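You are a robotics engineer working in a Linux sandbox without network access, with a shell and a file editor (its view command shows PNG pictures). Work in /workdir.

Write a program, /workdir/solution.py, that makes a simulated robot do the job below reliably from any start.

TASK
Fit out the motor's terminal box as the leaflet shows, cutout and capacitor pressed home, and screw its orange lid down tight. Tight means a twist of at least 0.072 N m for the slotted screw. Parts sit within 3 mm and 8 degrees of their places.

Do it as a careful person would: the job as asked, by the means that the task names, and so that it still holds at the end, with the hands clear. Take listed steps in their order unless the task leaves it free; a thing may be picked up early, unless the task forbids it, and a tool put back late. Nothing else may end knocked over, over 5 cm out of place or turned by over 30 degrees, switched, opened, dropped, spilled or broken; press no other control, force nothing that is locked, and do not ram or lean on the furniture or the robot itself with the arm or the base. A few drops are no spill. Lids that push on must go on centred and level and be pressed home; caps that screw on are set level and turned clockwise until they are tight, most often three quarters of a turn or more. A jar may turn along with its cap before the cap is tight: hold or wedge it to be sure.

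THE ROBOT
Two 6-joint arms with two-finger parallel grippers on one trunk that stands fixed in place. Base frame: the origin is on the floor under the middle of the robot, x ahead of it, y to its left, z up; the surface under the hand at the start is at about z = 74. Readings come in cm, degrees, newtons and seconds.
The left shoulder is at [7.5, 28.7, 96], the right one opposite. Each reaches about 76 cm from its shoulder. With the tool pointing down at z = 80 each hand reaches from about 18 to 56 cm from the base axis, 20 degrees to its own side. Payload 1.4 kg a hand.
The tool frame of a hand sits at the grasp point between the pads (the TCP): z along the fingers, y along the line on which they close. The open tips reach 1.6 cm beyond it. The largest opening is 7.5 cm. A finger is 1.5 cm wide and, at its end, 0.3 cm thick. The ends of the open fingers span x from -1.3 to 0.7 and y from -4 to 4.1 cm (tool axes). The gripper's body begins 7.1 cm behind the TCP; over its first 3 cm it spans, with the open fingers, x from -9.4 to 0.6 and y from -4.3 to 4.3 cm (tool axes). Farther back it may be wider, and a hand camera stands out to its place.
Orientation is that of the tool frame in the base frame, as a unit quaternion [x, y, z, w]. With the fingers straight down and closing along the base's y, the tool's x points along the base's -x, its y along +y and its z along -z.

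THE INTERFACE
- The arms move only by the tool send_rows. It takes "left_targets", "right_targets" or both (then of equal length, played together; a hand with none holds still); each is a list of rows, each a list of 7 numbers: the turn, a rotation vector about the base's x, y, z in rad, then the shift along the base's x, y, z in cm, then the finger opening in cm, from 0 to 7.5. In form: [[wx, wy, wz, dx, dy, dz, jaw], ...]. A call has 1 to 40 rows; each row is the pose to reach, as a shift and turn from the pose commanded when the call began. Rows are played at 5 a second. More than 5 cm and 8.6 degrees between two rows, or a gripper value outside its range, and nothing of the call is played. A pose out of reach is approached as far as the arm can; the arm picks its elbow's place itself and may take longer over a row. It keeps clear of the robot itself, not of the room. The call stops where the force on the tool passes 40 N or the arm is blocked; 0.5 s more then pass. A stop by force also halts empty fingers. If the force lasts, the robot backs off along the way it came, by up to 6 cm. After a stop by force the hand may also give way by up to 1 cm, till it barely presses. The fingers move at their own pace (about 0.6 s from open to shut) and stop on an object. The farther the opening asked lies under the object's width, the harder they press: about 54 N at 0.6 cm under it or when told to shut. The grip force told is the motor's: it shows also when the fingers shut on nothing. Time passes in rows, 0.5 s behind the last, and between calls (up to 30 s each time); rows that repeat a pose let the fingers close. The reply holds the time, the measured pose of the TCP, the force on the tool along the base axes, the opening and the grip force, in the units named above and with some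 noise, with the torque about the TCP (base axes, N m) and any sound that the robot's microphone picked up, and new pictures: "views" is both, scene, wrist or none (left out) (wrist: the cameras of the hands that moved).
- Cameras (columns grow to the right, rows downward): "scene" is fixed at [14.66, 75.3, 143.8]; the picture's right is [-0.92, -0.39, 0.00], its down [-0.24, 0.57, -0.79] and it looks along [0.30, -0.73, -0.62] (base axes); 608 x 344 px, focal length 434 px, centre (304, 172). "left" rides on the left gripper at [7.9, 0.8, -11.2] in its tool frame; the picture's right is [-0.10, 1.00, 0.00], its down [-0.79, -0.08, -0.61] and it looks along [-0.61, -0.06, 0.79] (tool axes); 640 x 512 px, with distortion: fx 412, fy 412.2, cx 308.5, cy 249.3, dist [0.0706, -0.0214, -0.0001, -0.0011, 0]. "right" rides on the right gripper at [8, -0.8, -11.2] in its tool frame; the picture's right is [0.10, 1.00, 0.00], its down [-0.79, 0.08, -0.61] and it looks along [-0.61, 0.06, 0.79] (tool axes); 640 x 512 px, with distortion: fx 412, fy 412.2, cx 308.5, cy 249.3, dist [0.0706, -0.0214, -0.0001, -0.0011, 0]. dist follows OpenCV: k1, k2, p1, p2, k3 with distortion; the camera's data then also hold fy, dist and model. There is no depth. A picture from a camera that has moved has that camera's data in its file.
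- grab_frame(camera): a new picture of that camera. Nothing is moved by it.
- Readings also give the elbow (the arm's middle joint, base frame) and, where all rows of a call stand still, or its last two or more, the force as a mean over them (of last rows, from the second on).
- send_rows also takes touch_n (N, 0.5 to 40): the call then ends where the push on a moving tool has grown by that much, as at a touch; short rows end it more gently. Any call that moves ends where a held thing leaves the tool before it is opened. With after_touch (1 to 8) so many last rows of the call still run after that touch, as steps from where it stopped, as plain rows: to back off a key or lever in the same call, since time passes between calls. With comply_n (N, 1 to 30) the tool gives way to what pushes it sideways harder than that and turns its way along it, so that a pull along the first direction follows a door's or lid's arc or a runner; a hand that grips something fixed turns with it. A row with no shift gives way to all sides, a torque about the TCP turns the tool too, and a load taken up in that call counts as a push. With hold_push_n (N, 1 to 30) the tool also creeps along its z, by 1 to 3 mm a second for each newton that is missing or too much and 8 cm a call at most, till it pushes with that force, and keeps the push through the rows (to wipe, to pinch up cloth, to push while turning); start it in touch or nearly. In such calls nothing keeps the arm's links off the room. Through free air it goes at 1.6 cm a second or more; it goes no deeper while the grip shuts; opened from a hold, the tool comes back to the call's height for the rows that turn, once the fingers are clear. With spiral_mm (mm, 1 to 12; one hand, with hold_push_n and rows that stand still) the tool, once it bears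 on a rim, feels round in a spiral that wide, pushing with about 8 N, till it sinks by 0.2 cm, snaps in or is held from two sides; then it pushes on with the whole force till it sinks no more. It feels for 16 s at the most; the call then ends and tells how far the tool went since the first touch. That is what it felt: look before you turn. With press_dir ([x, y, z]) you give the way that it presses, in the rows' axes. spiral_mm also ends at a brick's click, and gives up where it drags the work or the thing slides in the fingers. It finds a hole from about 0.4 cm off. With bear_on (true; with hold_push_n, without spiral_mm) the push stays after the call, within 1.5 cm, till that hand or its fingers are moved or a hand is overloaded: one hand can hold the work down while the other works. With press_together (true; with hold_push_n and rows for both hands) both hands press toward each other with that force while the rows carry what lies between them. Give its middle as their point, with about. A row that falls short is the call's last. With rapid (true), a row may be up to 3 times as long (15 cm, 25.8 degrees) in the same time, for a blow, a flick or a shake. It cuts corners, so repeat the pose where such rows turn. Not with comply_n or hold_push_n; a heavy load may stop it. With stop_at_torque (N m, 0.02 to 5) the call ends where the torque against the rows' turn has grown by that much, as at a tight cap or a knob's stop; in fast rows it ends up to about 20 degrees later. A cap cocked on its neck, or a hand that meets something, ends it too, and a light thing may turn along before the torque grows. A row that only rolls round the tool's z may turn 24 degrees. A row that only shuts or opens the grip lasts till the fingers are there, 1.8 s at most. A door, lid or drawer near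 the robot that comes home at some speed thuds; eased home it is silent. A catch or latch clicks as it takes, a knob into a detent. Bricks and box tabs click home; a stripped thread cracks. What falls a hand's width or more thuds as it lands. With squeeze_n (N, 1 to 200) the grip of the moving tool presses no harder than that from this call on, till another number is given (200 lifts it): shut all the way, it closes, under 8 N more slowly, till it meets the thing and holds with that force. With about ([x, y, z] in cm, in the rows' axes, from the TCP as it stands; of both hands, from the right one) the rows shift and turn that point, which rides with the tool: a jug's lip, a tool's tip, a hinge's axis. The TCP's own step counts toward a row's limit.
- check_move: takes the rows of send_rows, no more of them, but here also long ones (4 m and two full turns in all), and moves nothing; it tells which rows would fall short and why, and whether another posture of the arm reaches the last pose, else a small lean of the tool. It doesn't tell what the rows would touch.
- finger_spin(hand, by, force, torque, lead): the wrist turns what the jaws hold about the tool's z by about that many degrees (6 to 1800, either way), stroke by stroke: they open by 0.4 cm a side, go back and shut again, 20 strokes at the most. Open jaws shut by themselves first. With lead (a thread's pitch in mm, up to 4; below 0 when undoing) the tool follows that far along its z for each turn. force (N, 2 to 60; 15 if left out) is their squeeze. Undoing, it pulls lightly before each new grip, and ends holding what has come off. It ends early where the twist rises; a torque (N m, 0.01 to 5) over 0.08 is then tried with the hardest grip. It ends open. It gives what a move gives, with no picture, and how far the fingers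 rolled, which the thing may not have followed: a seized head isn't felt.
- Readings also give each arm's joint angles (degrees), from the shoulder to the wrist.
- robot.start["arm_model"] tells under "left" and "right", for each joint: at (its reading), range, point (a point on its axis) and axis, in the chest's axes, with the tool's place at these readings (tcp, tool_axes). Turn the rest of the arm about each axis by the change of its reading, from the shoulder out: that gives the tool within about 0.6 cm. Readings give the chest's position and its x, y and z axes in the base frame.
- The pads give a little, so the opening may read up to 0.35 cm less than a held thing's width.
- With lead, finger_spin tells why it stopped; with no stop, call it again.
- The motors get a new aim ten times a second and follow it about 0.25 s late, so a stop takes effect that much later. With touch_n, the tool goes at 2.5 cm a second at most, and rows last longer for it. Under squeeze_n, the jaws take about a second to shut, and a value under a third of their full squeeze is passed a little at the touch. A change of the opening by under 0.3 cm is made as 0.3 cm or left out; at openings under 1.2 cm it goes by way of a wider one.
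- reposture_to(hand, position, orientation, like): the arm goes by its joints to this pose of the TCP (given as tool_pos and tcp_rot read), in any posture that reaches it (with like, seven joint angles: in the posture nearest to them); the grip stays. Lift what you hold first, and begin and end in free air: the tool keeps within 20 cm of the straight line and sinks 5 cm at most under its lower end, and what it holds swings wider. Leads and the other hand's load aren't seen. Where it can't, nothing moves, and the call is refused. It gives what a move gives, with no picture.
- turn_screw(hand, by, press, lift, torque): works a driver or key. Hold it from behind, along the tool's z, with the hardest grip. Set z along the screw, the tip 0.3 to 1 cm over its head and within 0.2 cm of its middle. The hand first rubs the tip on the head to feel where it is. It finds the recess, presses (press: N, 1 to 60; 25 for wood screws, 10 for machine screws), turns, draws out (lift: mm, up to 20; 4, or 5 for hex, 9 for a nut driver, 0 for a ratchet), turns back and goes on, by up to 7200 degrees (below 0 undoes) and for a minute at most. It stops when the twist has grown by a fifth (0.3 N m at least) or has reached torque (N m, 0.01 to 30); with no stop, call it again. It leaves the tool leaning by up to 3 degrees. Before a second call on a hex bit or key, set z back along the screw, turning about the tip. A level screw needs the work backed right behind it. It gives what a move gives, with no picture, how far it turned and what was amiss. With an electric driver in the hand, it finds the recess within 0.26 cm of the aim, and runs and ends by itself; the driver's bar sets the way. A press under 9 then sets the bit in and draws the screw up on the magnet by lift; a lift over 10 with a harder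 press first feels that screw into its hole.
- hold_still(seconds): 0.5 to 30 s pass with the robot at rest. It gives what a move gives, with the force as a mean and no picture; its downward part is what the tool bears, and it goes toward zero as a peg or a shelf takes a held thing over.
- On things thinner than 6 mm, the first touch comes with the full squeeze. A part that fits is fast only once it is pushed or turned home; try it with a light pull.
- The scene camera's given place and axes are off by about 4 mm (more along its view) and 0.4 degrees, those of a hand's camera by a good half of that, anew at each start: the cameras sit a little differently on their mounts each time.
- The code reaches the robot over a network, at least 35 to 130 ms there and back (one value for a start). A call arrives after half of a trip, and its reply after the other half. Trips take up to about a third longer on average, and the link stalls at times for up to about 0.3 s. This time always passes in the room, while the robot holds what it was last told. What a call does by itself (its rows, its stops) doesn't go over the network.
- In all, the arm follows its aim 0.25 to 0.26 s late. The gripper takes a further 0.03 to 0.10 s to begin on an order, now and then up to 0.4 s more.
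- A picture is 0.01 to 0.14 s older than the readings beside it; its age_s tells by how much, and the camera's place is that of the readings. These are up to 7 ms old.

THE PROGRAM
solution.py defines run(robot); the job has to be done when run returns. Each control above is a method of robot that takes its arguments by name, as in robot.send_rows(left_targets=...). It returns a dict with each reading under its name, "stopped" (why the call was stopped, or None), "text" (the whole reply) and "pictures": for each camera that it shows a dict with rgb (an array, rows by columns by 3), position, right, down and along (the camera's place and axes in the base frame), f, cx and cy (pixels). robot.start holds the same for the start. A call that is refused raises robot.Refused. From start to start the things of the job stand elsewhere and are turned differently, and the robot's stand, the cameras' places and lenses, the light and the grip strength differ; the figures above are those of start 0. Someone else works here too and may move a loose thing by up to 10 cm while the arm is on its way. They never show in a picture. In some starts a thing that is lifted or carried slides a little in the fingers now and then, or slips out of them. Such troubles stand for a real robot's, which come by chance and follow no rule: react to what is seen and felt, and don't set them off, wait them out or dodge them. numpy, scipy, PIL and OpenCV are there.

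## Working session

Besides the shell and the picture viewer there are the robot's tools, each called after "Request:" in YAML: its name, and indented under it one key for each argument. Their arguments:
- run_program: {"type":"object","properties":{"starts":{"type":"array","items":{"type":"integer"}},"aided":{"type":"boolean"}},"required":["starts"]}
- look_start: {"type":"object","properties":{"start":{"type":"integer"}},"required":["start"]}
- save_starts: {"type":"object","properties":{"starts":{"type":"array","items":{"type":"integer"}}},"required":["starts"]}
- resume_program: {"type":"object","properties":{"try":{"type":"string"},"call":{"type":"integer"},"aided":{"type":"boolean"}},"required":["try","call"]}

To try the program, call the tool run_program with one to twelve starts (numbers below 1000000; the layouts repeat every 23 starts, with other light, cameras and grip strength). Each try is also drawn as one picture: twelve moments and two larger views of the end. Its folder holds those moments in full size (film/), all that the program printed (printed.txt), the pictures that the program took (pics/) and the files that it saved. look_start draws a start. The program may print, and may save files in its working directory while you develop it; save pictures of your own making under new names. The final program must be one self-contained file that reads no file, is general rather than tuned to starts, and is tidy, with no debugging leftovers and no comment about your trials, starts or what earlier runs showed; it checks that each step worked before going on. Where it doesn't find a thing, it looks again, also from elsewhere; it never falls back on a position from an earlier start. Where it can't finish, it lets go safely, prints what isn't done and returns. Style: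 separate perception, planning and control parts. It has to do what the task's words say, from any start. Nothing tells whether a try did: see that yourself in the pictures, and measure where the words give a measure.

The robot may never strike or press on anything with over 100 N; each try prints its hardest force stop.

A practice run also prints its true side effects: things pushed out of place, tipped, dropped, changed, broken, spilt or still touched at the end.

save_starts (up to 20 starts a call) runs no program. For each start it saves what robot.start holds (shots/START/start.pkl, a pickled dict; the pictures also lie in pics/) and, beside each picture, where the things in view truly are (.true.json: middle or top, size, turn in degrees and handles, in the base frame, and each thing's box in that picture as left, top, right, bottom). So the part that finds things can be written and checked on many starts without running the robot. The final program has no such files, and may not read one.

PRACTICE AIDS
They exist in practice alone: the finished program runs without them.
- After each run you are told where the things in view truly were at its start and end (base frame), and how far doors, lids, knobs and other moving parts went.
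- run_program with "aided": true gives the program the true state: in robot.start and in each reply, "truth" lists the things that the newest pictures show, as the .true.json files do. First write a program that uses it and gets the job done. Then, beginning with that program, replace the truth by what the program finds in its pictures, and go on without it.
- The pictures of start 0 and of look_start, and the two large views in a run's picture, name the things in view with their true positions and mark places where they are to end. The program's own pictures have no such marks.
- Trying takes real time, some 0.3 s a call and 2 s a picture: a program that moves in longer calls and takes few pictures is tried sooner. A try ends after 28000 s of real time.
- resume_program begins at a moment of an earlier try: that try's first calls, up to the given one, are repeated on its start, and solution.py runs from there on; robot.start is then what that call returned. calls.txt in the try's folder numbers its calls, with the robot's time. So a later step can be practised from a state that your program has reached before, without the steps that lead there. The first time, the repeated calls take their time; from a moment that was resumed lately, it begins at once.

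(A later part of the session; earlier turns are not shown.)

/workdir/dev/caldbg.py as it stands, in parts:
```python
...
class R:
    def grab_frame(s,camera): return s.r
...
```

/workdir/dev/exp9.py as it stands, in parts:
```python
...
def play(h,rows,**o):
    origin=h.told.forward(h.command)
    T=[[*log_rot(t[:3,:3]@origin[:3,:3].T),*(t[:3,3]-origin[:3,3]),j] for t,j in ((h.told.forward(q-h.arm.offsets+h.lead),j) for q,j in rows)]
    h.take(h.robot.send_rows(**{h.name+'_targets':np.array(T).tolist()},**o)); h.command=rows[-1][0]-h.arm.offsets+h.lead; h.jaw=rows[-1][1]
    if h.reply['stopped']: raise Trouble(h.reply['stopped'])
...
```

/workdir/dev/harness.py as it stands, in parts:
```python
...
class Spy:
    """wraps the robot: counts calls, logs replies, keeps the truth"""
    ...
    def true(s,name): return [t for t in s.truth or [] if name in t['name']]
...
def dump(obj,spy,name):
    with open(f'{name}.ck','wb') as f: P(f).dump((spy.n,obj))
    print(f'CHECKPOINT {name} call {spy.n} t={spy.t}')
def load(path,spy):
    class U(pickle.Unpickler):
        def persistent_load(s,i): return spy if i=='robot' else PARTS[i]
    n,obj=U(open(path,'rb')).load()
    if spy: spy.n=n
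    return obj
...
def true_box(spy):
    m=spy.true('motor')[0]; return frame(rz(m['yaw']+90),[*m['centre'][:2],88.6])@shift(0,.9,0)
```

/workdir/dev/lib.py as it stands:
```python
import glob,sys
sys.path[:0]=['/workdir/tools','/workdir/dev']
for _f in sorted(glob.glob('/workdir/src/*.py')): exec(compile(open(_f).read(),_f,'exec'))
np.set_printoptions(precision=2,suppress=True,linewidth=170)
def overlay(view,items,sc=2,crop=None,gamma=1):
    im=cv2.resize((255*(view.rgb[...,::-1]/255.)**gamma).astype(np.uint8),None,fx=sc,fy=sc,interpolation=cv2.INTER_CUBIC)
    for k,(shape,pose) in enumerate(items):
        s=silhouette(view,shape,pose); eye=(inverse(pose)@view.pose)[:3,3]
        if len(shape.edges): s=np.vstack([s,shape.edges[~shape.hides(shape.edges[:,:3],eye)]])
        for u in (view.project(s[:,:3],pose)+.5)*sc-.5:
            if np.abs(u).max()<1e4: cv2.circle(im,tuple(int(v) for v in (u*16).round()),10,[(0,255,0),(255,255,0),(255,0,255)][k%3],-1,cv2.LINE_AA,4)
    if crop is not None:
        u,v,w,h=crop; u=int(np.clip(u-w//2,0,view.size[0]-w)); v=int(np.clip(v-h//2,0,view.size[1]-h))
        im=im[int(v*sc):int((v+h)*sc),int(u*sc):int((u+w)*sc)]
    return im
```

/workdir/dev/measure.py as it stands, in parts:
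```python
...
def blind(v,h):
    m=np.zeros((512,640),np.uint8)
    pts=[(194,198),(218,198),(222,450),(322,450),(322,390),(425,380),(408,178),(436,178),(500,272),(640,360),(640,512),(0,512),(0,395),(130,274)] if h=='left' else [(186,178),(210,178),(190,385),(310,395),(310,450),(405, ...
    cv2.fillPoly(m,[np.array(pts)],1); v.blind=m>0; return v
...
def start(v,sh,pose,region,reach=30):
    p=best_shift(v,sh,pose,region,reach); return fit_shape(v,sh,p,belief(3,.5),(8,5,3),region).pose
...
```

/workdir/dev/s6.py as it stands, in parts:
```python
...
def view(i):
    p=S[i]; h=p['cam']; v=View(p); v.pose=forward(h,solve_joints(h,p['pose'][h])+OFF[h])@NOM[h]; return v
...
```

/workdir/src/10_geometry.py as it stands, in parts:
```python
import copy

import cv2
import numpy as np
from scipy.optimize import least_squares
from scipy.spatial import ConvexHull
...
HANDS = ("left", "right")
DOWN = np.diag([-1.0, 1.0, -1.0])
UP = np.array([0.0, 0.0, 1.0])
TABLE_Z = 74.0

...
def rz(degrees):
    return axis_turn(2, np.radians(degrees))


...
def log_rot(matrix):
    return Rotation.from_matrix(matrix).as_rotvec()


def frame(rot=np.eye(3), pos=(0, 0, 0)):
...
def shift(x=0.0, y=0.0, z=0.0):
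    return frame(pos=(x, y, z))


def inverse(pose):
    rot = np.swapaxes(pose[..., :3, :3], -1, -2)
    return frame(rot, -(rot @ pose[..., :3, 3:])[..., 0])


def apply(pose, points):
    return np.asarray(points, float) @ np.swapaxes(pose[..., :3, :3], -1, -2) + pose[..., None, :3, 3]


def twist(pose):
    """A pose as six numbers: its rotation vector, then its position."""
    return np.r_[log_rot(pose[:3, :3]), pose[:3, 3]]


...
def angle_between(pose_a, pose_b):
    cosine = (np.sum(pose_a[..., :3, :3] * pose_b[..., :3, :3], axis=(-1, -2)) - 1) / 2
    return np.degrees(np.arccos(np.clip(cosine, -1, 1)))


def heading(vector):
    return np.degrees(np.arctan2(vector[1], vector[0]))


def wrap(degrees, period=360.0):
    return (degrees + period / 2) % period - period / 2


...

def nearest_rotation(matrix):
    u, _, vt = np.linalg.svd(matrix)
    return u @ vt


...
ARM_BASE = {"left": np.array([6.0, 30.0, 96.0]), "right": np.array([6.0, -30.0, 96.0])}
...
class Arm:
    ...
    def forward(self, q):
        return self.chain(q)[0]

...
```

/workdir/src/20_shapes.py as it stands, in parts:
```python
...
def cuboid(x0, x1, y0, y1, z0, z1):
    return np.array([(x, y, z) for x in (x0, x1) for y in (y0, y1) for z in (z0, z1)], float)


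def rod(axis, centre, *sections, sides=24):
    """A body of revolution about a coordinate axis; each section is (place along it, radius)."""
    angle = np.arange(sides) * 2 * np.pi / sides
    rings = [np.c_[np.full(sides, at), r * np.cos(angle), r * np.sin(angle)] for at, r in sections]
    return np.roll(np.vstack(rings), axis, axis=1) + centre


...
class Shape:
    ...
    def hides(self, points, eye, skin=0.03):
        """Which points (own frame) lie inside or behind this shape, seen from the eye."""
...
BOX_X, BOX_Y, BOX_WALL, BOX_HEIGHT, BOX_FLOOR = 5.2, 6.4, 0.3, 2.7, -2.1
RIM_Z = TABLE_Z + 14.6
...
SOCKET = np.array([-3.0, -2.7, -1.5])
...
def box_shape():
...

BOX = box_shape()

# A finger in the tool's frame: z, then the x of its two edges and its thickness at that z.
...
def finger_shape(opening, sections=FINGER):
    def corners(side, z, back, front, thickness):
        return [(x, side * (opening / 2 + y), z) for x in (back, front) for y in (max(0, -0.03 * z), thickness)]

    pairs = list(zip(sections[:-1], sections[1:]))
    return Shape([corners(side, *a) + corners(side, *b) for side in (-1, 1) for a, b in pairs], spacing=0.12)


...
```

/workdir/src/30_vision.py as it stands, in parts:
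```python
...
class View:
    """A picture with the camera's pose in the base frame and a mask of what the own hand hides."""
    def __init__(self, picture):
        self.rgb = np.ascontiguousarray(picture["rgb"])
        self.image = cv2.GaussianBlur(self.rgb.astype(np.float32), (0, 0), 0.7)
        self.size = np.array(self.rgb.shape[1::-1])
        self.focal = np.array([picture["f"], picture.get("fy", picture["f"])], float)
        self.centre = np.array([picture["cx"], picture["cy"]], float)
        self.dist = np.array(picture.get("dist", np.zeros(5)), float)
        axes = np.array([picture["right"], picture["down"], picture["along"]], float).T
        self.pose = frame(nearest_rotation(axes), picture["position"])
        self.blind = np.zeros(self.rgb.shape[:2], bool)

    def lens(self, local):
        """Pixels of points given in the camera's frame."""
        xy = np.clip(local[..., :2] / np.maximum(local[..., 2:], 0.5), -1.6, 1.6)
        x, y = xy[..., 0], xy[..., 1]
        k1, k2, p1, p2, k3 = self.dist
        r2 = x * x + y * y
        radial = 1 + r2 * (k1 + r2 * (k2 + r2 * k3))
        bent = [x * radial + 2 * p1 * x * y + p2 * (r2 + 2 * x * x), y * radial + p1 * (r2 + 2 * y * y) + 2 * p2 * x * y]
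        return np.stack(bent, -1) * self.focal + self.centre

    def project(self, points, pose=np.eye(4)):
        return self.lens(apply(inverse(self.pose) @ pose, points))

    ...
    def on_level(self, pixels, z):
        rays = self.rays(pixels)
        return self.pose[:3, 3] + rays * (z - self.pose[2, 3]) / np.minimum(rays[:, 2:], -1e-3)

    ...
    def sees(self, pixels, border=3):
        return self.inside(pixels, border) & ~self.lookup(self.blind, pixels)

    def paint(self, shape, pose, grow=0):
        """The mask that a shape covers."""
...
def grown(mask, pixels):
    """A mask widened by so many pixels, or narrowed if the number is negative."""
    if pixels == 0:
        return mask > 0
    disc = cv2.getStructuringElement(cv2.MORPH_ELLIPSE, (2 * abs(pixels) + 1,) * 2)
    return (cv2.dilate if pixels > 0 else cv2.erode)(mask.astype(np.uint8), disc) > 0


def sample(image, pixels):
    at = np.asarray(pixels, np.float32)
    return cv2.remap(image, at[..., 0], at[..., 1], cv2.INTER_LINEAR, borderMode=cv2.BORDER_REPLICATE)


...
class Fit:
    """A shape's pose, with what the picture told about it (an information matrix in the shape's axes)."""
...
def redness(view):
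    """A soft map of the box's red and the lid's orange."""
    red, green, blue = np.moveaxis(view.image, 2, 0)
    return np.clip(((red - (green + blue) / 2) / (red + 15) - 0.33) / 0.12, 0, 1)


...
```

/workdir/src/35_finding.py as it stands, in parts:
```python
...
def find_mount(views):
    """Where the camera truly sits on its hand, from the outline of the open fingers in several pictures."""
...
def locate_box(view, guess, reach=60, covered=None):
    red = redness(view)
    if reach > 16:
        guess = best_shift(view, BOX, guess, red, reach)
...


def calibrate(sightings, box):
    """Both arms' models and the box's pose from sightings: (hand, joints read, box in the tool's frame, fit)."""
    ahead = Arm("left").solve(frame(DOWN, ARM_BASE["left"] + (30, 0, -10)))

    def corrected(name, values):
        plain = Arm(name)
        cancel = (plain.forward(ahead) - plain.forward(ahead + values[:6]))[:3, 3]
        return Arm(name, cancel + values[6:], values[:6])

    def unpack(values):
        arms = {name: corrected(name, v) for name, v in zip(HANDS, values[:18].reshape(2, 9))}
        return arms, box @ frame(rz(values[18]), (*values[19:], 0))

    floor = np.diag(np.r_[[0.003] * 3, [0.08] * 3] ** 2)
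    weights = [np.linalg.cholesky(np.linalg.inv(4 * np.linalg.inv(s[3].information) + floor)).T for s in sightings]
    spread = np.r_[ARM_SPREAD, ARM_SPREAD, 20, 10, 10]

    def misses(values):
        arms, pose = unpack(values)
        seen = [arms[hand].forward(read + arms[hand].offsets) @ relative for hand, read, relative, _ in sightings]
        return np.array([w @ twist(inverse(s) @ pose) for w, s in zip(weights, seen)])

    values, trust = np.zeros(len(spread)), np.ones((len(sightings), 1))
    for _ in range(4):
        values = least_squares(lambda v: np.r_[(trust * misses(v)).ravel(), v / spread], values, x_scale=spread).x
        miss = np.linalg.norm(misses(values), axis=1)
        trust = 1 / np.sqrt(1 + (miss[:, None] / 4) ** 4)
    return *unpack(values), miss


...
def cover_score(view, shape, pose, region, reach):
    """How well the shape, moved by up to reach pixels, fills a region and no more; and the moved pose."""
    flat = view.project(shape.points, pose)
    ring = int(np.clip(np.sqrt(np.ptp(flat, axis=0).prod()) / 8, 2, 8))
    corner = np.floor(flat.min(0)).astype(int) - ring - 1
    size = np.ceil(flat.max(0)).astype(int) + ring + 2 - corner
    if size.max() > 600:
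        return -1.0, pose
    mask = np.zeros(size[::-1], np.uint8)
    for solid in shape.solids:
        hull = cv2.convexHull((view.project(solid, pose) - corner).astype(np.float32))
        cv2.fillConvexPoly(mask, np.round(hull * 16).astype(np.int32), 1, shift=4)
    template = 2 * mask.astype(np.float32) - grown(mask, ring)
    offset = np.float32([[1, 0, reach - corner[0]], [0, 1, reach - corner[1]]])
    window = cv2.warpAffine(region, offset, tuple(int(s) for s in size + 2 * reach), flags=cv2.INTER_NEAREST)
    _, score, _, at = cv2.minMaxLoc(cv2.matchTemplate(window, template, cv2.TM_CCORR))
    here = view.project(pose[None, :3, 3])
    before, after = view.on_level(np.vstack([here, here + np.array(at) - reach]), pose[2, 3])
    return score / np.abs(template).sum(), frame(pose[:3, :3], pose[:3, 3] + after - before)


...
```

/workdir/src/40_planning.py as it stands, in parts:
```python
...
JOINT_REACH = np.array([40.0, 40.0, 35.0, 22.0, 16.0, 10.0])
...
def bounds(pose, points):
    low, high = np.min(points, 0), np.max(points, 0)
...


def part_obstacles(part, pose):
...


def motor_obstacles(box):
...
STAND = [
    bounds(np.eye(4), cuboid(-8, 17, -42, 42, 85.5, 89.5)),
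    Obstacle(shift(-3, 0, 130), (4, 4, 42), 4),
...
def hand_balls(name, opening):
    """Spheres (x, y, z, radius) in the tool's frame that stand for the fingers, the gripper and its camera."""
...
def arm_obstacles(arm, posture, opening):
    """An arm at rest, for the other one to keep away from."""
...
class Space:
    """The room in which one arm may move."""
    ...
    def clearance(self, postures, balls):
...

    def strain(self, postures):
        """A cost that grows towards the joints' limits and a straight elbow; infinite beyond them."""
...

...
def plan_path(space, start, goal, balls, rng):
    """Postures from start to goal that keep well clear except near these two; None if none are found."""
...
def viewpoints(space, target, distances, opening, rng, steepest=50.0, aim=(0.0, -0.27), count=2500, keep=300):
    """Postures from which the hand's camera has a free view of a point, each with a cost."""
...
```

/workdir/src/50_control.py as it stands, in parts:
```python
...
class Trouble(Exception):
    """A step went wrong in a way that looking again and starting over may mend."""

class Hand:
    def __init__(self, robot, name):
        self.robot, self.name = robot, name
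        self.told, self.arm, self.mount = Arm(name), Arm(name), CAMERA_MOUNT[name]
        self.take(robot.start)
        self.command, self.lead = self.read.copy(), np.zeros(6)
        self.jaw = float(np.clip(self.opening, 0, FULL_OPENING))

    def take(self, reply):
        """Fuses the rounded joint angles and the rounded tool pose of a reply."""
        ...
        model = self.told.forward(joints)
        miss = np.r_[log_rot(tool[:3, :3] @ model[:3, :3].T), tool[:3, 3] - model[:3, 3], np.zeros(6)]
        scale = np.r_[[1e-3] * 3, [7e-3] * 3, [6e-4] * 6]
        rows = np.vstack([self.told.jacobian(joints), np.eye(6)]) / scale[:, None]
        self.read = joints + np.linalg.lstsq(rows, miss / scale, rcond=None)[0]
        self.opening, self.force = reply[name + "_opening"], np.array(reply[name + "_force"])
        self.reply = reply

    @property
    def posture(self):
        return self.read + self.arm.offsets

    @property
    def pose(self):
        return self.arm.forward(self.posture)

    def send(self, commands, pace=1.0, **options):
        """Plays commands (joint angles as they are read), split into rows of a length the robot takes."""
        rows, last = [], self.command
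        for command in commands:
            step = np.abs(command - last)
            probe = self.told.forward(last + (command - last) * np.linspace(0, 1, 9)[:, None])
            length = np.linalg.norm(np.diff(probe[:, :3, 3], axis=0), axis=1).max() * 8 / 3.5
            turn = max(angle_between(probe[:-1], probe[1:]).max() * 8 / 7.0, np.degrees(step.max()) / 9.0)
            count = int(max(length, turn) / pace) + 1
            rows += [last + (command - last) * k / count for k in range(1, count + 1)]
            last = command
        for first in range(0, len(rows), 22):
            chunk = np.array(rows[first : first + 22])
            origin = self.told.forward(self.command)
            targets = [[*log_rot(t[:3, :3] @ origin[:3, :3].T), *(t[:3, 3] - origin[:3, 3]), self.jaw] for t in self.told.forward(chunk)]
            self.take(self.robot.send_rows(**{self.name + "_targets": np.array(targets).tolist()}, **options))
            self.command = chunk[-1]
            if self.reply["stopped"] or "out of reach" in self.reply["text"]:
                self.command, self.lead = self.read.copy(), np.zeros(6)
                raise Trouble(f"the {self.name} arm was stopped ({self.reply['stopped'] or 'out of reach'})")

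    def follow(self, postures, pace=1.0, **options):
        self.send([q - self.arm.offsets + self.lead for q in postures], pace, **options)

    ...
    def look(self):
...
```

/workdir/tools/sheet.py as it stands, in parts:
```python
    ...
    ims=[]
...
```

View /workdir/tmp/a.png

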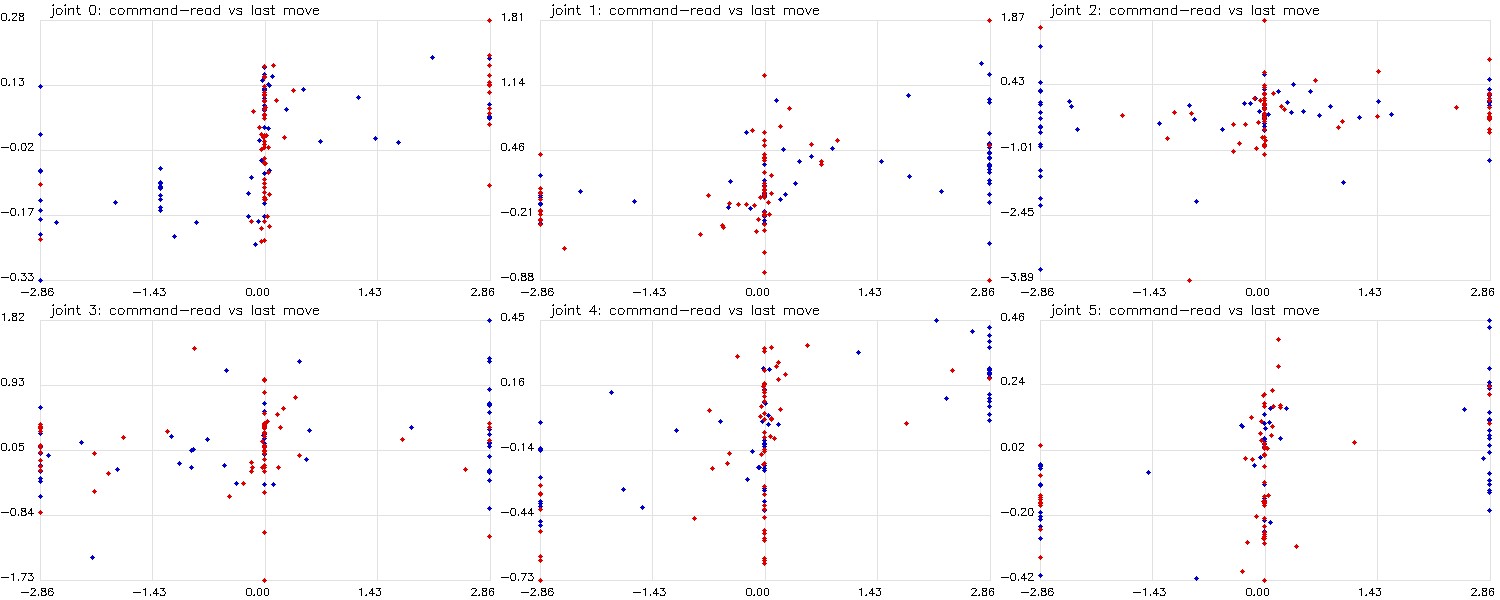

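```bash
cd /workdir; python3 - <<'E'
p='src/20_shapes.py'; s=open(p).read()
s=s.replace("""BOX = box_shape()
""","""def motor_shape():
    barrel = rod(1, (0, 0, -8.3), (-9.6, 3.6), (-7, 5.7), (7, 5.7), (10, 5.0), sides=16)
    shaft = rod(1, (0, 0, -8.3), (-11.8, 0.8), (-9, 0.8), sides=8)
    return Shape([barrel, shaft, cuboid(-BOX_X, BOX_X, -BOX_Y, BOX_Y, -4, 0), cuboid(-6.5, 6.5, -4.5, 4.5, -14.6, -13.8)])


BOX, MOTOR = box_shape(), motor_shape()
PLATFORM = Shape([cuboid(-8, 17, -42, 42, 85.5, 89.5)])
""")
open(p,'w').write(s)
p='src/35_finding.py'; s=open(p).read()
s=s.replace('''def calibrate(sightings''','''def socket_whiteness(view, box):
    """How much less red the picture is at the white socket than at the place opposite to it."""
    places = SOCKET + [(x, y, 0) for x in (-0.5, 0.5) for y in (-0.6, 0, 0.6)]
    pixels = np.array([view.project(places * (side, side, 1), box) for side in (1, -1)])
    blue = np.where(view.sees(pixels), sample(view.image, pixels)[..., 2], 0).mean(1)
    return (blue[0] - blue[1]) / (blue.sum() + 30)


def search_box(view):
    """The score and the pose of the best match of the box anywhere in a picture, but for a half turn."""
    red, green, _ = np.moveaxis(view.image, 2, 0)
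    region = redness(view) * np.clip((0.43 - green / (red + 5)) / 0.06, 0, 1) * ~view.blind
    vote = np.where(view.blind, 0, 2 * region - 1).astype(np.float32)
    count, _, stats, centres = cv2.connectedComponentsWithStats(grown(grown(region > 0.5, 3), -3).astype(np.uint8))
    best = (0.0, None)
    for area, centre in zip(stats[1:, cv2.CC_STAT_AREA], centres[1:]):
        place = view.on_level(centre, RIM_Z - 1)[0] + Z
        scale = view.focal[0] / np.linalg.norm(place - view.pose[:3, 3])
        if 25 < area / scale**2 < 400 and place[0] > 10 and np.hypot(*place[:2]) < 85:
            for yaw in range(0, 180, 10):
                score, pose = cover_score(view, BOX, frame(rz(yaw), place), vote, int(5 * scale))
                best = max(best, (score, pose), key=lambda found: found[0])
    return best


def calibrate(sightings''')
open(p,'w').write(s)
E
cat > tmp/t.py <<'E'
import sys; sys.path.insert(0,'/workdir/dev')
from plantest import *
M={0:(50.5,9.1,0),18:(45.5,24.1,0),19:(55.5,4.1,0),2:(29.3,49.2,45),5:(49.2,-29.3,-45),22:(42.1,-36.3,-45)}
for ks,m in (((1,6,9),(50.5,-5.9,0)),((3,7),(50.5,19.1,0)),((4,10,12,13,15,17),(50.5,-.9,0)),((8,20,21),(50.5,4.1,0)),((11,14,16),(42.1,-29.3,-45))):
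    for k in ks: M[k]=m
for s in list(range(23))+[1000,1001,50002,777003]:
    st=pickle.load(open(f'/workdir/shots/{s}/start.pkl','rb')); v=View(st['pictures']['scene']); t=time.time(); sc,P=search_box(v)
    m=M[s%23]; B=frame(rz(m[2]),(m[0],m[1],88.6))@shift(0,.9,0)
    print(s,round(sc,2),None if P is None else ((P-B)[:2,3].round(1),round(wrap(heading(P[:3,0])-m[2],180))),round(socket_whiteness(v,B),2),end=' | ')
print(Arm('left').forward(np.radians([50,-25,105,70,0,0])))
E
python3 tmp/t.py; sed -i 's/^X, Y, Z = np.eye(3)\n//' src/25_parts.py
```

```text
0 0.64 (array([ 0.8, -0.1]), 0) 0.41 | 1 0.84 (array([-0.5, -0.6]), 0) 0.53 | 2 0.73 (array([-0.1, -0.6]), -5) 0.54 | 3 0.8 (array([ 0.3, -0.1]), 0) 0.66 | 4 0.86 (array([0.5, 0.9]), 0) 0.43 | 5 0.73 (array([-0.2, -0.2]), 5) 0.49 | 6 0.0 None -0.11 | 7 0.75 (array([ 0.3, -0.4]), 0) 0.45 | 8 0.71 (array([1. , 2.9]), 0) -0.09 | 9 0.47 (array([-0.4, -1.2]), -10) 0.23 | 10 0.75 (array([-0.7,  0.3]), 0) 0.52 | 11 0.7 (array([-0. , -0.5]), -5) 0.46 | 12 0.77 (array([0.3, 0.5]), 0) 0.48 | 13 0.72 (array([ 1.1, -1.1]), 10) 0.17 | 14 0.83 (array([ 0.9, -0.6]), -5) 0.51 | 15 0.73 (array([ 0.2, -1.7]), 0) 0.24 | 16 0.73 (array([-0.4,  0. ]), -5) 0.56 | 17 0.63 (array([ 0.9, -0.1]), 0) 0.5 | 18 0.46 (array([-0.6, -0. ]), 0) 0.44 | 19 0.75 (array([-1.2, -0.3]), 0) 0.55 | 20 0.82 (array([-0.9,  0.2]), 0) 0.5 | 21 0.62 (array([-1.1,  0.4]), -10) 0.05 | 22 0.7 (array([ 0. , -0.7]), -5) 0.49 | 1000 0.51 (array([0.8, 0.6]), 5) 0.42 | 1001 0.82 (array([-0.5, -0.7]), 0) 0.6 | 50002 0.68 (array([ 0.6, -0.8]), 0) 0.31 | 777003 0.87 (array([0.7, 0.2]), 0) 0.49 | [[ -0.56  -0.77   0.32  20.23]
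 [ -0.66   0.64   0.38  46.96]
 [ -0.5    0.    -0.87 107.08]
 [  0.     0.     0.     1.  ]]
```

```bash
cd /workdir; python3 - <<'E'
p='src/10_geometry.py'; s=open(p).read()
s=s.replace("import copy\n","import copy\nimport functools\n").replace("from scipy.optimize","from scipy import ndimage\nfrom scipy.optimize")
s=s.replace("UP = np.array([0.0, 0.0, 1.0])\n","X, Y, Z = np.eye(3)\n")
open(p,'w').write(s)
p='src/25_parts.py'; s=open(p).read()
s=s.replace("X, Y, Z = np.eye(3)\n","")
open(p,'w').write(s)
p='src/30_vision.py'; s=open(p).read()
s=s.replace("        self.image = cv2.GaussianBlur(self.rgb.astype(np.float32), (0, 0), 0.7)\n","")
s=s.replace('''    def lens(self, local):''','''    @property
    @functools.lru_cache(maxsize=3)
    def image(self):
        return cv2.GaussianBlur(self.rgb.astype(np.float32), (0, 0), 0.7)

    def lens(self, local):''')
s=s.replace('''        for solid in shape.solids:
            hull = cv2.convexHull(self.project(solid, pose).astype(np.float32))
            cv2.fillConvexPoly(mask, np.round(hull * 16).astype(np.int32), 1, shift=4)
        return grown(mask, grow)
''','''        for solid in shape.solids:
            fill_hull(mask, self.project(solid, pose))
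        return grown(mask, grow)


def fill_hull(mask, pixels):
    hull = cv2.convexHull(pixels.astype(np.float32))
    cv2.fillConvexPoly(mask, np.round(hull * 16).astype(np.int32), 1, shift=4)
''')
open(p,'w').write(s)
p='src/35_finding.py'; s=open(p).read()
s=s.replace('''        hull = cv2.convexHull((view.project(solid, pose) - corner).astype(np.float32))
        cv2.fillConvexPoly(mask, np.round(hull * 16).astype(np.int32), 1, shift=4)
''','''        fill_hull(mask, view.project(solid, pose) - corner)
''')
s=s.replace('''def calibrate(sightings''','''def sight_box(view, known):
    """The box's fit in a picture that shows most of it, turned like a known pose; else None."""
    score, pose = search_box(view)
    if score < 0.4:
        return None
    fit = locate_box(view, pose if pose[:3, 0] @ known[:3, 0] > 0 else pose @ frame(rz(180)), 0)
    return fit if fit.share > 0.6 and fit.count > 130 else None


def calibrate(sightings''')
open(p,'w').write(s)
p='src/40_planning.py'; s=open(p).read()
s=s.replace("bounds(np.eye(4), cuboid(-8, 17, -42, 42, 85.5, 89.5)),","bounds(np.eye(4), PLATFORM.points),")
s+='''

def spread_out(postures, cost, count, used=()):
    """Some of the postures, as unlike each other and the used ones as can be had cheaply."""
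    chosen = list(used)
    for _ in range(min(count, len(postures))):
        apart = np.linalg.norm(postures[:, None] - np.array(chosen), axis=2).min(1) if chosen else 0
        chosen.append(postures[np.argmax(apart - 0.25 * cost)])
    return chosen[len(used) :]


def tour(postures, start):
    left = list(postures)
    while left:
        start = left.pop(int(np.argmin(np.linalg.norm((np.array(left) - start) * JOINT_REACH, axis=1))))
        yield start


def in_sight(view, camera, points, box):
    """Which points on the bench a camera with this view's lens would show clearly."""
    local, eye = apply(inverse(camera), points), camera[:3, 3]
    distance = np.linalg.norm(local, axis=1)
    clear = (local[:, 2] > 1) & (distance < 55) & (eye[2] - points[:, 2] > 0.55 * distance)
    clear &= view.sees(view.lens(local), 20)
    into_box = inverse(box)
    clear[clear] = ~PLATFORM.hides(points[clear], eye, -1.5)
    clear[clear] = ~MOTOR.hides(apply(into_box, points[clear]), apply(into_box, [eye])[0], -1.5)
    return clear


def plan_sweep(spaces, views, points, box, rng, times=2, most=16):
    """Postures for each arm from which, together with the views so far, the points are all seen often enough."""
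    wanted = times - sum(in_sight(view, view.pose, points, box).astype(int) for view in views)
    options = []
    for space in spaces:
        postures = np.radians(rng.uniform((-110, -45, 40, 0, -50, -110), (110, 55, 130, 85, 50, 110), (2500, 6)))
        postures = postures[space.strain(postures) < 1]
        postures = postures[space.clearance(postures, hand_balls(space.name, FULL_OPENING)) > 2.5][:350]
        lens = next(view for view in views if view.hand == space.name)
        cameras = space.arm.forward(postures) @ CAMERA_MOUNT[space.name]
        options += [(space.name, q, in_sight(lens, c, points, box)) for q, c in zip(postures, cameras)]
    chosen = {space.name: [] for space in spaces}
    for _ in range(most):
        gains = np.array([seen for _, _, seen in options]) @ np.maximum(wanted, 0) ** 2
        if gains.max() < 6:
            break
        name, posture, seen = options.pop(int(gains.argmax()))
        chosen[name].append(posture)
        wanted = wanted - seen
    return chosen
'''
open(p,'w').write(s)
p='src/50_control.py'; s=open(p).read()
a=s.index("    def send("); b=s.index("    def follow(")
s=s[:a]+'''    def play(self, commands, jaws, **options):
        """Plays one row for each command (joint angles as they are read)."""
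        origin, tools = self.told.forward(self.command), self.told.forward(np.array(commands))
        rows = np.c_[log_rot(tools[:, :3, :3] @ origin[:3, :3].T), tools[:, :3, 3] - origin[:3, 3], jaws]
        self.take(self.robot.send_rows(**{self.name + "_targets": rows.tolist()}, **options))
        self.command, self.jaw = commands[-1], jaws[-1]
        if self.reply["stopped"] or "out of reach" in self.reply["text"]:
            self.command, self.lead = self.read.copy(), np.zeros(6)
            raise Stopped(self.reply["stopped"] or f"a pose was out of the {self.name} arm's reach")

    def send(self, commands, pace=1.0, **options):
        """Goes through commands, split into rows of a length that the robot takes."""
        rows, last = [], self.command
        for command in commands:
            probe = self.told.forward(last + (command - last) * np.linspace(0, 1, 9)[:, None])
            length = np.linalg.norm(np.diff(probe[:, :3, 3], axis=0), axis=1).max() * 8 / 3.5
            turn = max(angle_between(probe[:-1], probe[1:]).max() * 8 / 8.0, np.degrees(np.abs(command - last).max()) / 9.0)
            count = int(max(length, turn) / pace) + 1
            rows += [last + (command - last) * k / count for k in range(1, count + 1)]
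            last = command
        for first in range(0, len(rows), 20):
            self.play(rows[first : first + 20], [self.jaw] * len(rows[first : first + 20]), **options)

    def rest(self, rows=2):
        self.send([self.command] * rows)

'''+s[b:]
s=s.replace('''class Hand:''','''class Stopped(Trouble):
    """The robot ended a call early."""


class Hand:''')
open(p,'w').write(s)
E
cat > src/60_job.py <<'E'


# ======================================================================================
# The job.
# ======================================================================================

PARKED = {"left": np.radians([50, -25, 105, 70, 0, 0]), "right": np.radians([-50, -25, 105, 70, 0, 0])}
ABOVE_ALL = TABLE_Z + 22


class Workcell:
    """The two arms and all that is known about the bench; moves the arms through free air and looks."""

    def __init__(self, robot):
        self.robot, self.rng = robot, np.random.default_rng(0)
        self.hands = {name: Hand(robot, name) for name in HANDS}
        self.usable, self.out = list(self.hands.values()), list(self.hands.values())
        self.box, self.clutter, self.scene = None, None, None
        self.loose, self.placed, self.views, self.sightings = [], [], [], {}

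    def space(self, hand, without=None, planned=True):
        """The room for a hand, with the other arm parked or, if not planned ahead, where it is."""
        other = next(h for h in self.hands.values() if h is not hand)
        things = arm_obstacles(other.arm, PARKED[other.name] if planned else other.posture, FULL_OPENING)
        if self.box is not None:
            things += motor_obstacles(self.box)
        if self.clutter is None:
            return Space(hand.arm, things, ABOVE_ALL)
        things += [o for part, seat in self.placed for o in part_obstacles(part, self.box @ seat)]
        things += [o for thing in self.loose if thing is not without for o in part_obstacles(thing.part, thing.pose)]
        return Space(hand.arm, things + [self.clutter])

    def drive(self, hand, posture, without=None, load=None):
        balls = hand_balls(hand.name, max(hand.jaw, hand.opening))
        balls = balls if load is None else np.vstack([balls, load])
        path = plan_path(self.space(hand, without, False), hand.posture, posture, balls, self.rng)
        if path is None:
            raise Trouble(f"no free path for the {hand.name} arm")
        hand.lead = np.zeros(6)
        hand.follow(path[1:] + [posture] * 3)

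    def park(self, hand):
        if hand in self.out:
            self.drive(hand, PARKED[hand.name])
            self.out.remove(hand)

    def travel(self, hand, posture, without=None, load=None):
        """Moves a hand to a posture, with the other one out of the way."""
        for other in [h for h in self.out if h is not hand]:
            self.park(other)
        self.out = [hand]
        self.drive(hand, posture, without, load)

    def visit(self, hand, postures):
        """Takes a picture from each of the postures that can be reached."""
        hand.jaw = FULL_OPENING
        for posture in tour(postures, hand.posture):
            try:
                self.travel(hand, posture)
            except Trouble:
                continue
            self.views.append(hand.look())

    def view_box(self, hand, count):
        space, middle = self.space(hand), self.box[:3, 3] - Z
        for distances in ((21, 32), (30, 45)):
            postures, cost = viewpoints(space, middle, distances, FULL_OPENING, self.rng, 55, count=5000, keep=1500)
            if len(postures) > 10:
                break
        used = [view.read for view, fit in self.sightings.items() if fit and view.hand == hand.name]
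        self.visit(hand, spread_out(postures, cost, count, used))

    def calibrate(self):
        """Fits both arms' models and the box's pose to all pictures so far."""
        for hand in self.hands.values():
            own = [view for view in self.views if view.hand == hand.name]
            if len(own) > 2:
                hand.mount = find_mount(own[-12:])
        for view in self.views:
            if view not in self.sightings:
                fit = sight_box(self.hands[view.hand].place(view), self.box)
                self.sightings[view] = fit and Fit(inverse(view.pose) @ fit.pose, fit.information)
        seen = {view: fit for view, fit in self.sightings.items() if fit}
        if not seen:
            raise Trouble("the terminal box is not where it was seen")
        if sum(socket_whiteness(view, view.pose @ fit.pose) for view, fit in seen.items()) < 0:
            self.box, self.sightings = self.box @ frame(rz(180)), {}
            return self.calibrate()
        rows = [(view.hand, view.read, self.hands[view.hand].mount @ fit.pose, fit) for view, fit in seen.items()]
        arms, self.box, misses = calibrate(rows, self.box)
        for hand in self.hands.values():
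            hand.arm = arms[hand.name]
        for view in self.views:
            self.hands[view.hand].place(view)
        good = [row[0] for row, miss in zip(rows, misses) if miss < 6]
        self.usable = [hand for hand in self.hands.values() if good.count(hand.name) > 1]
        return misses

    def find_box(self):
        """Looks for the box with the scene camera and, if that doesn't show it, with the hands' cameras."""
        self.scene = View(self.robot.grab_frame(camera="scene")["pictures"]["scene"])
        score, pose = max((search_box(v) for v in (self.scene, View(self.robot.start["pictures"]["scene"]))), key=first)
        for bearing in (0, -35, 35, -70, 70):
            for hand in self.hands.values():
                if score > 0.45:
                    self.box = pose
                    return
                self.visit(hand, [np.radians([bearing, -15, 85, 70, 0, 0])])
                score, pose = search_box(self.views[-1])
        raise Trouble("the terminal box was not found")

    def bench_points(self, spacing=4.0, radius=44.0):
        steps = np.arange(-radius, radius + 1, spacing)
        points = np.array([(x, y, 0) for x in steps for y in steps if np.hypot(x, y) < radius])
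        points += (*self.box[:2, 3], TABLE_Z)
        reach = np.min([np.linalg.norm(points[:, :2] - base[:2], axis=1) for base in ARM_BASE.values()], 0)
        return points[(reach < 78) & (points[:, 0] > 8)]

    def survey(self):
        for hand in self.hands.values():
            self.park(hand)
        self.find_box()
        for hand in self.hands.values():
            self.view_box(hand, 5)
        self.calibrate()
        spaces = [self.space(hand) for hand in self.usable]
        sweep = plan_sweep(spaces, self.views, self.bench_points(), self.box, self.rng)
        for hand in sorted(self.usable, key=lambda h: h not in self.out):
            self.visit(hand, sweep[hand.name])
        return self.calibrate()
E
python3 - <<'E'
p='/workdir/src/10_geometry.py'; s=open(p).read()
s=s.replace('''def nearest_rotation''','''def first(items):
    return items[0]


def nearest_rotation''')
open(p,'w').write(s)
E
grep -n "UP\b" src/*.py | head; cat > dev/run1.py <<'E'
from harness import *
import traceback
def tw(P): t=twist(P); return np.r_[np.degrees(t[:3]),t[3:]]
def run(robot):
    spy=Spy(robot); c=Workcell(spy); seen={}
    try:
        t0=time.process_time(); miss=c.survey()
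        for e in spy.log:
            for t in e[3].get('truth') or []: seen[t['name'],tuple(t['centre'])]=t
        spy.truth=c.truth=list(seen.values())
        print('views',len(c.views),'miss',np.round(miss).astype(int),'box',tw(inverse(true_box(spy))@c.box)[2:5],[h.name for h in c.usable],'cpu',round(time.process_time()-t0))
        dump(c,spy,'survey')
    except Exception: traceback.print_exc()
E
sed -i 's/exp10/run1/' solution.py; python3 -c "
import sys; sys.path.insert(0,'dev'); import run1"
```

```text
(no output)
```

Request:
run_program:
  starts: [2,8]
  aided: true

```text
start 2: the program ran to its end; ended at 65 s after 31 calls; force stops 0; side effects: none; picture: runs/027_start2/film.png
truly, at the start (base frame, cm): terminal block middle [21.0, 62.3, 74.7], turned 24.0 degrees; cable grommet middle [11.7, 60.5, 74.9], turned 143.0 degrees; hooded box lid middle [52.4, 33.7, 75.7], turned 117.0 degrees; thermal cutout middle [-6.1, 60.1, 74.9], turned 122.0 degrees; run capacitor middle [5.4, 62.4, 75.5], turned -120.0 degrees; slotted screw middle [27.1, 24.7, 74.4], turned -153.0 degrees; open pump motor middle [29.3, 49.2, 81.3], turned -45.0 degrees; flat screwdriver middle [18.9, 72.9, 85.3], turned -41.0 degrees; red wound pole middle [63.0, 0.8, 76.8], turned 45.0 degrees; yellow wound pole middle [58.1, 5.8, 76.8], turned 45.0 degrees; leaflet middle [51.3, 69.9, 87.3], turned -34.0 degrees; blue wound pole middle [53.1, 10.7, 76.8], turned 45.0 degrees
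truly, at the end (base frame, cm): terminal block middle [21.0, 62.3, 74.7], turned 24.0 degrees; cable grommet middle [11.7, 60.5, 74.9], turned 143.0 degrees; hooded box lid middle [52.4, 33.7, 75.7], turned 117.0 degrees; thermal cutout middle [-6.1, 60.1, 74.9], turned 122.0 degrees; run capacitor middle [5.4, 62.4, 75.5], turned -120.0 degrees; slotted screw middle [48.1, 20.6, 74.4], turned -142.0 degrees; slotted screw middle [41.9, 51.0, 74.3], turned -3.0 degrees; slotted screw middle [27.1, 24.7, 74.4], turned -153.0 degrees; open pump motor middle [29.3, 49.2, 81.3], turned -45.0 degrees; flat screwdriver middle [18.9, 72.9, 85.3], turned -41.0 degrees; blue wound pole middle [53.1, 10.7, 76.8], turned 45.0 degrees
Traceback (most recent call last):
  File "/workdir/dev/run1.py", line 7, in run
    t0=time.process_time(); miss=c.survey()
                                 ~~~~~~~~^^
  File "/workdir/src/60_job.py", line 125, in survey
    self.calibrate()
    ~~~~~~~~~~~~~~^^
  File "/workdir/src/60_job.py", line 85, in calibrate
    raise Trouble("the terminal box is not where it was seen")
lib.Trouble: the terminal box is not where it was seen

start 8: the program ran to its end; ended at 128 s after 64 calls; force stops 0; side effects: none; picture: runs/027_start8/film.png
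truly, at the start (base frame, cm): terminal block middle [31.6, -6.8, 74.7], turned -145.0 degrees; cable grommet middle [60.0, 1.8, 74.9], turned 178.0 degrees; hooded box lid middle [61.6, -16.5, 75.7], turned -84.0 degrees; thermal cutout middle [50.6, -12.0, 74.9], turned -173.0 degrees; run capacitor middle [40.2, 28.7, 75.5], turned 174.0 degrees; slotted screw middle [35.5, -17.5, 74.3], turned 179.0 degrees; slotted screw middle [34.4, 7.3, 74.3], turned 72.0 degrees; slotted screw middle [36.1, -11.1, 74.4], turned 18.0 degrees; slotted screw middle [50.4, -19.6, 74.3], turned -171.0 degrees; open pump motor middle [50.5, 4.1, 81.3], turned -90.0 degrees; blue wound pole middle [40.1, -40.0, 76.8], turned 0.0 degrees; blue wound pole middle [47.1, -40.0, 76.8], turned 0.0 degrees; cross screwdriver middle [57.7, -40.5, 84.8], turned -107.0 degrees; flat screwdriver middle [60.0, 28.2, 85.3], turned -86.0 degrees; yellow wound pole middle [47.1, -47.0, 76.8], turned 0.0 degrees
truly, at the end (base frame, cm): terminal block middle [31.6, -6.8, 74.7], turned -145.0 degrees; cable grommet middle [60.0, 1.8, 74.9], turned 178.0 degrees; hooded box lid middle [61.6, -16.5, 75.7], turned -84.0 degrees; thermal cutout middle [50.6, -12.0, 74.9], turned -173.0 degrees; run capacitor middle [40.2, 28.7, 75.5], turned 174.0 degrees; slotted screw middle [35.5, -17.5, 74.3], turned 179.0 degrees; slotted screw middle [36.1, -11.1, 74.4], turned 18.0 degrees; slotted screw middle [50.4, -19.6, 74.3], turned -171.0 degrees; blue wound pole middle [40.1, -40.0, 76.8], turned 0.0 degrees; yellow wound pole middle [40.1, -47.0, 76.8], turned 0.0 degrees; red wound pole middle [40.1, -54.0, 76.8], turned 0.0 degrees; blue wound pole middle [47.1, -40.0, 76.8], turned 0.0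 degrees; cross screwdriver middle [57.7, -40.5, 84.8], turned -107.0 degrees; yellow wound pole middle [47.1, -47.0, 76.8], turned 0.0 degrees; red wound pole middle [47.1, -54.0, 76.8], turned 0.0 degrees
views 26 miss [4 2 4 2 3 3 2 3 3 3 5 6 5 3] box [ 0.39  0.42 -0.07] ['left', 'right'] cpu 11
CHECKPOINT survey call 64 t=127.5
```

```bash
cd /workdir/runs/027_start2; ls pics | grep png | tr '\n' ' '; python3 ../../tools/sheet.py ../../tmp/a.png 5 0.5 $(ls pics/*.png | tail -n +4)
```

```text
000_left.png 000_right.png 000_scene.png 004_scene.png 006_left.png 009_left.png 013_left.png 015_left.png 021_left.png 028_right.png 030_right.png 032_right.png 035_right.png 040_right.png 
```

View /workdir/tmp/a.png

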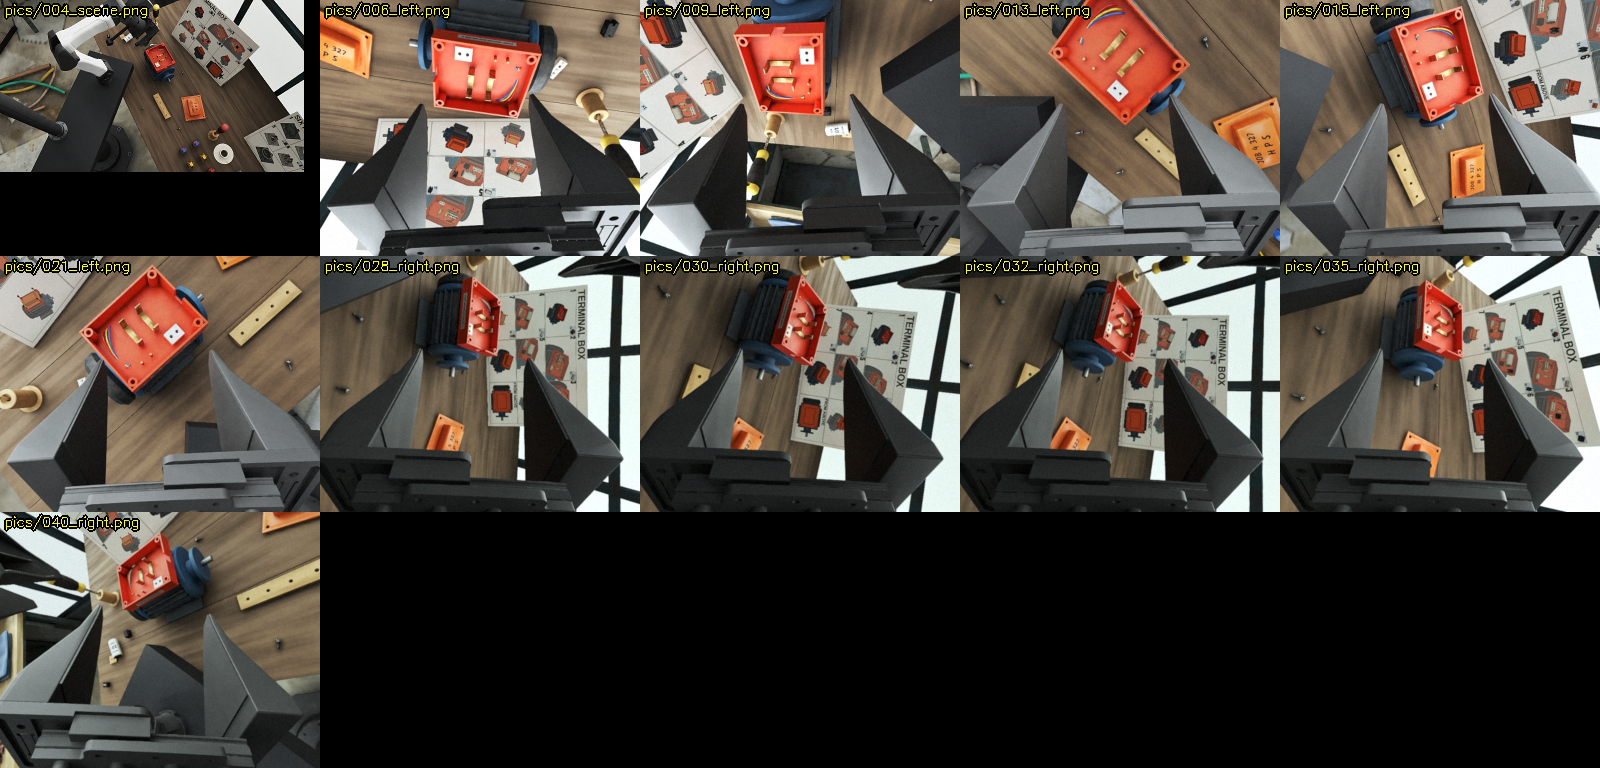

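```bash
cd /workdir; python3 - <<'E'
p='src/35_finding.py'; s=open(p).read()
a=s.index('def sight_box'); b=s.index('def calibrate(')
s=s[:a]+'''def sight_box(view):
    """The box's fit in a picture that shows most of it; else None."""
    score, pose = search_box(view)
    if score < 0.4:
        return None
    fits = [locate_box(view, pose @ frame(rz(turn)), 0) for turn in (0, 180)]
    fit = max(fits, key=lambda f: f.share + 0.3 * socket_whiteness(view, f.pose))
    return fit if fit.share > 0.6 and fit.count > 130 else None


'''+s[b:]
open(p,'w').write(s)
p='src/60_job.py'; s=open(p).read()
s=s.replace("sight_box(self.hands[view.hand].place(view), self.box)","sight_box(self.hands[view.hand].place(view))")
a=s.index('        if sum(socket_whiteness'); b=s.index('        rows = [(view.hand')
s=s[:a]+'''        poses = np.array([view.pose @ fit.pose for view, fit in seen.items()])
        apart = np.linalg.norm(poses[:, None, :3, 3] - poses[:, :3, 3], axis=2) + angle_between(poses[:, None], poses) / 3
        middle = int(apart.sum(1).argmin())
        seen = dict(item for item, near in zip(seen.items(), apart[middle] < 12) if near)
        self.box = frame(rz(heading(poses[middle, :3, 0])), (*poses[middle, :2, 3], RIM_Z))
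'''+s[b:]
open(p,'w').write(s)
p='dev/run1.py'; s=open(p).read()
s=s.replace("    except Exception: traceback.print_exc()","    except Exception: traceback.print_exc(); dump(c,spy,'error')")
open(p,'w').write(s)
E
cat > tmp/t.py <<'E'
import sys; sys.path.insert(0,'/workdir/dev')
from harness import *
for f in sorted(glob.glob('/workdir/runs/027_start2/pics/0[0-4]*_[lr]*.png'))[2:]:
    j=json.load(open(f[:-4]+'.json')); j={**j.get('camera',{}),**j} if isinstance(j.get('camera'),dict) else j
    j['rgb']=cv2.imread(f)[...,::-1]
    try: v=View(j)
    except Exception: print(j.keys()); break
    v.blind=v.paint(finger_shape(7.5,np.vstack([FINGER,FINGER_ROOT[1:]])),v.pose@inverse(CAMERA_MOUNT[f.split('_')[-1][:-4]]),3); v.blind[368:]=True
    sc,p=search_box(v); fit=sight_box(v); print(f[-14:],round(sc,2),fit and (round(fit.share,2),fit.count,heading(fit.pose[:3,0]).round(),fit.pose[:3,3]))
E
python3 tmp/t.py
```

```text
s/006_left.png 0.0 None
s/009_left.png 0.0 None
s/013_left.png 0.17 None
s/015_left.png 0.0 None
s/021_left.png 0.0 None
/028_right.png 0.32 None
/030_right.png 0.32 None
/032_right.png 0.33 None
/035_right.png 0.29 None
/040_right.png 0.11 None
```

```bash
cd /workdir; cat > tmp/t.py <<'E'
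import sys; sys.path.insert(0,'/workdir/dev')
from plantest import *
R={'motor':[], 'lid':[]}
for s in list(range(23))+[1000,1001,50002,777003]:
    st=pickle.load(open(f'/workdir/shots/{s}/start.pkl','rb'))
    for c in ('scene','left','right'):
        v=View(st['pictures'][c]); red=redness(v)
        for t in json.load(open(f'/workdir/shots/{s}/pics/000_{c}.true.json'))['things']:
            for k in R:
                if k in t['name'] and 'box' in t:
                    l,tp,r,b=[int(x) for x in t['box']]; l=max(l,0); tp=max(tp,0); m=grown(red>.5,-1)[tp:b,l:r]; px=v.image[tp:b,l:r][m]
                    if len(px)>300:
                        hue=(px[:,1]-px[:,2])/(px[:,0]-px[:,2]); sat=(px[:,0]-px[:,1:].mean(1))/(px[:,0]+15); R[k].append((*np.percentile(hue,(15,50,85)),*np.percentile(sat,(15,50))))
for k in R: print(k,len(R[k])); print(np.percentile(R[k],(0,10,50,90,100),axis=0).T)
E
python3 tmp/t.py
```

```text
motor 61
[[0.06 0.08 0.09 0.1  0.12]
 [0.09 0.1  0.11 0.14 0.2 ]
 [0.1  0.12 0.16 0.22 0.27]
 [0.44 0.48 0.58 0.65 0.68]
 [0.64 0.66 0.7  0.73 0.77]]
lid 63
[[0.08 0.19 0.23 0.26 0.33]
 [0.21 0.23 0.29 0.4  0.43]
 [0.22 0.26 0.34 0.47 0.51]
 [0.41 0.44 0.49 0.57 0.59]
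 [0.46 0.5  0.6  0.65 0.66]]
```

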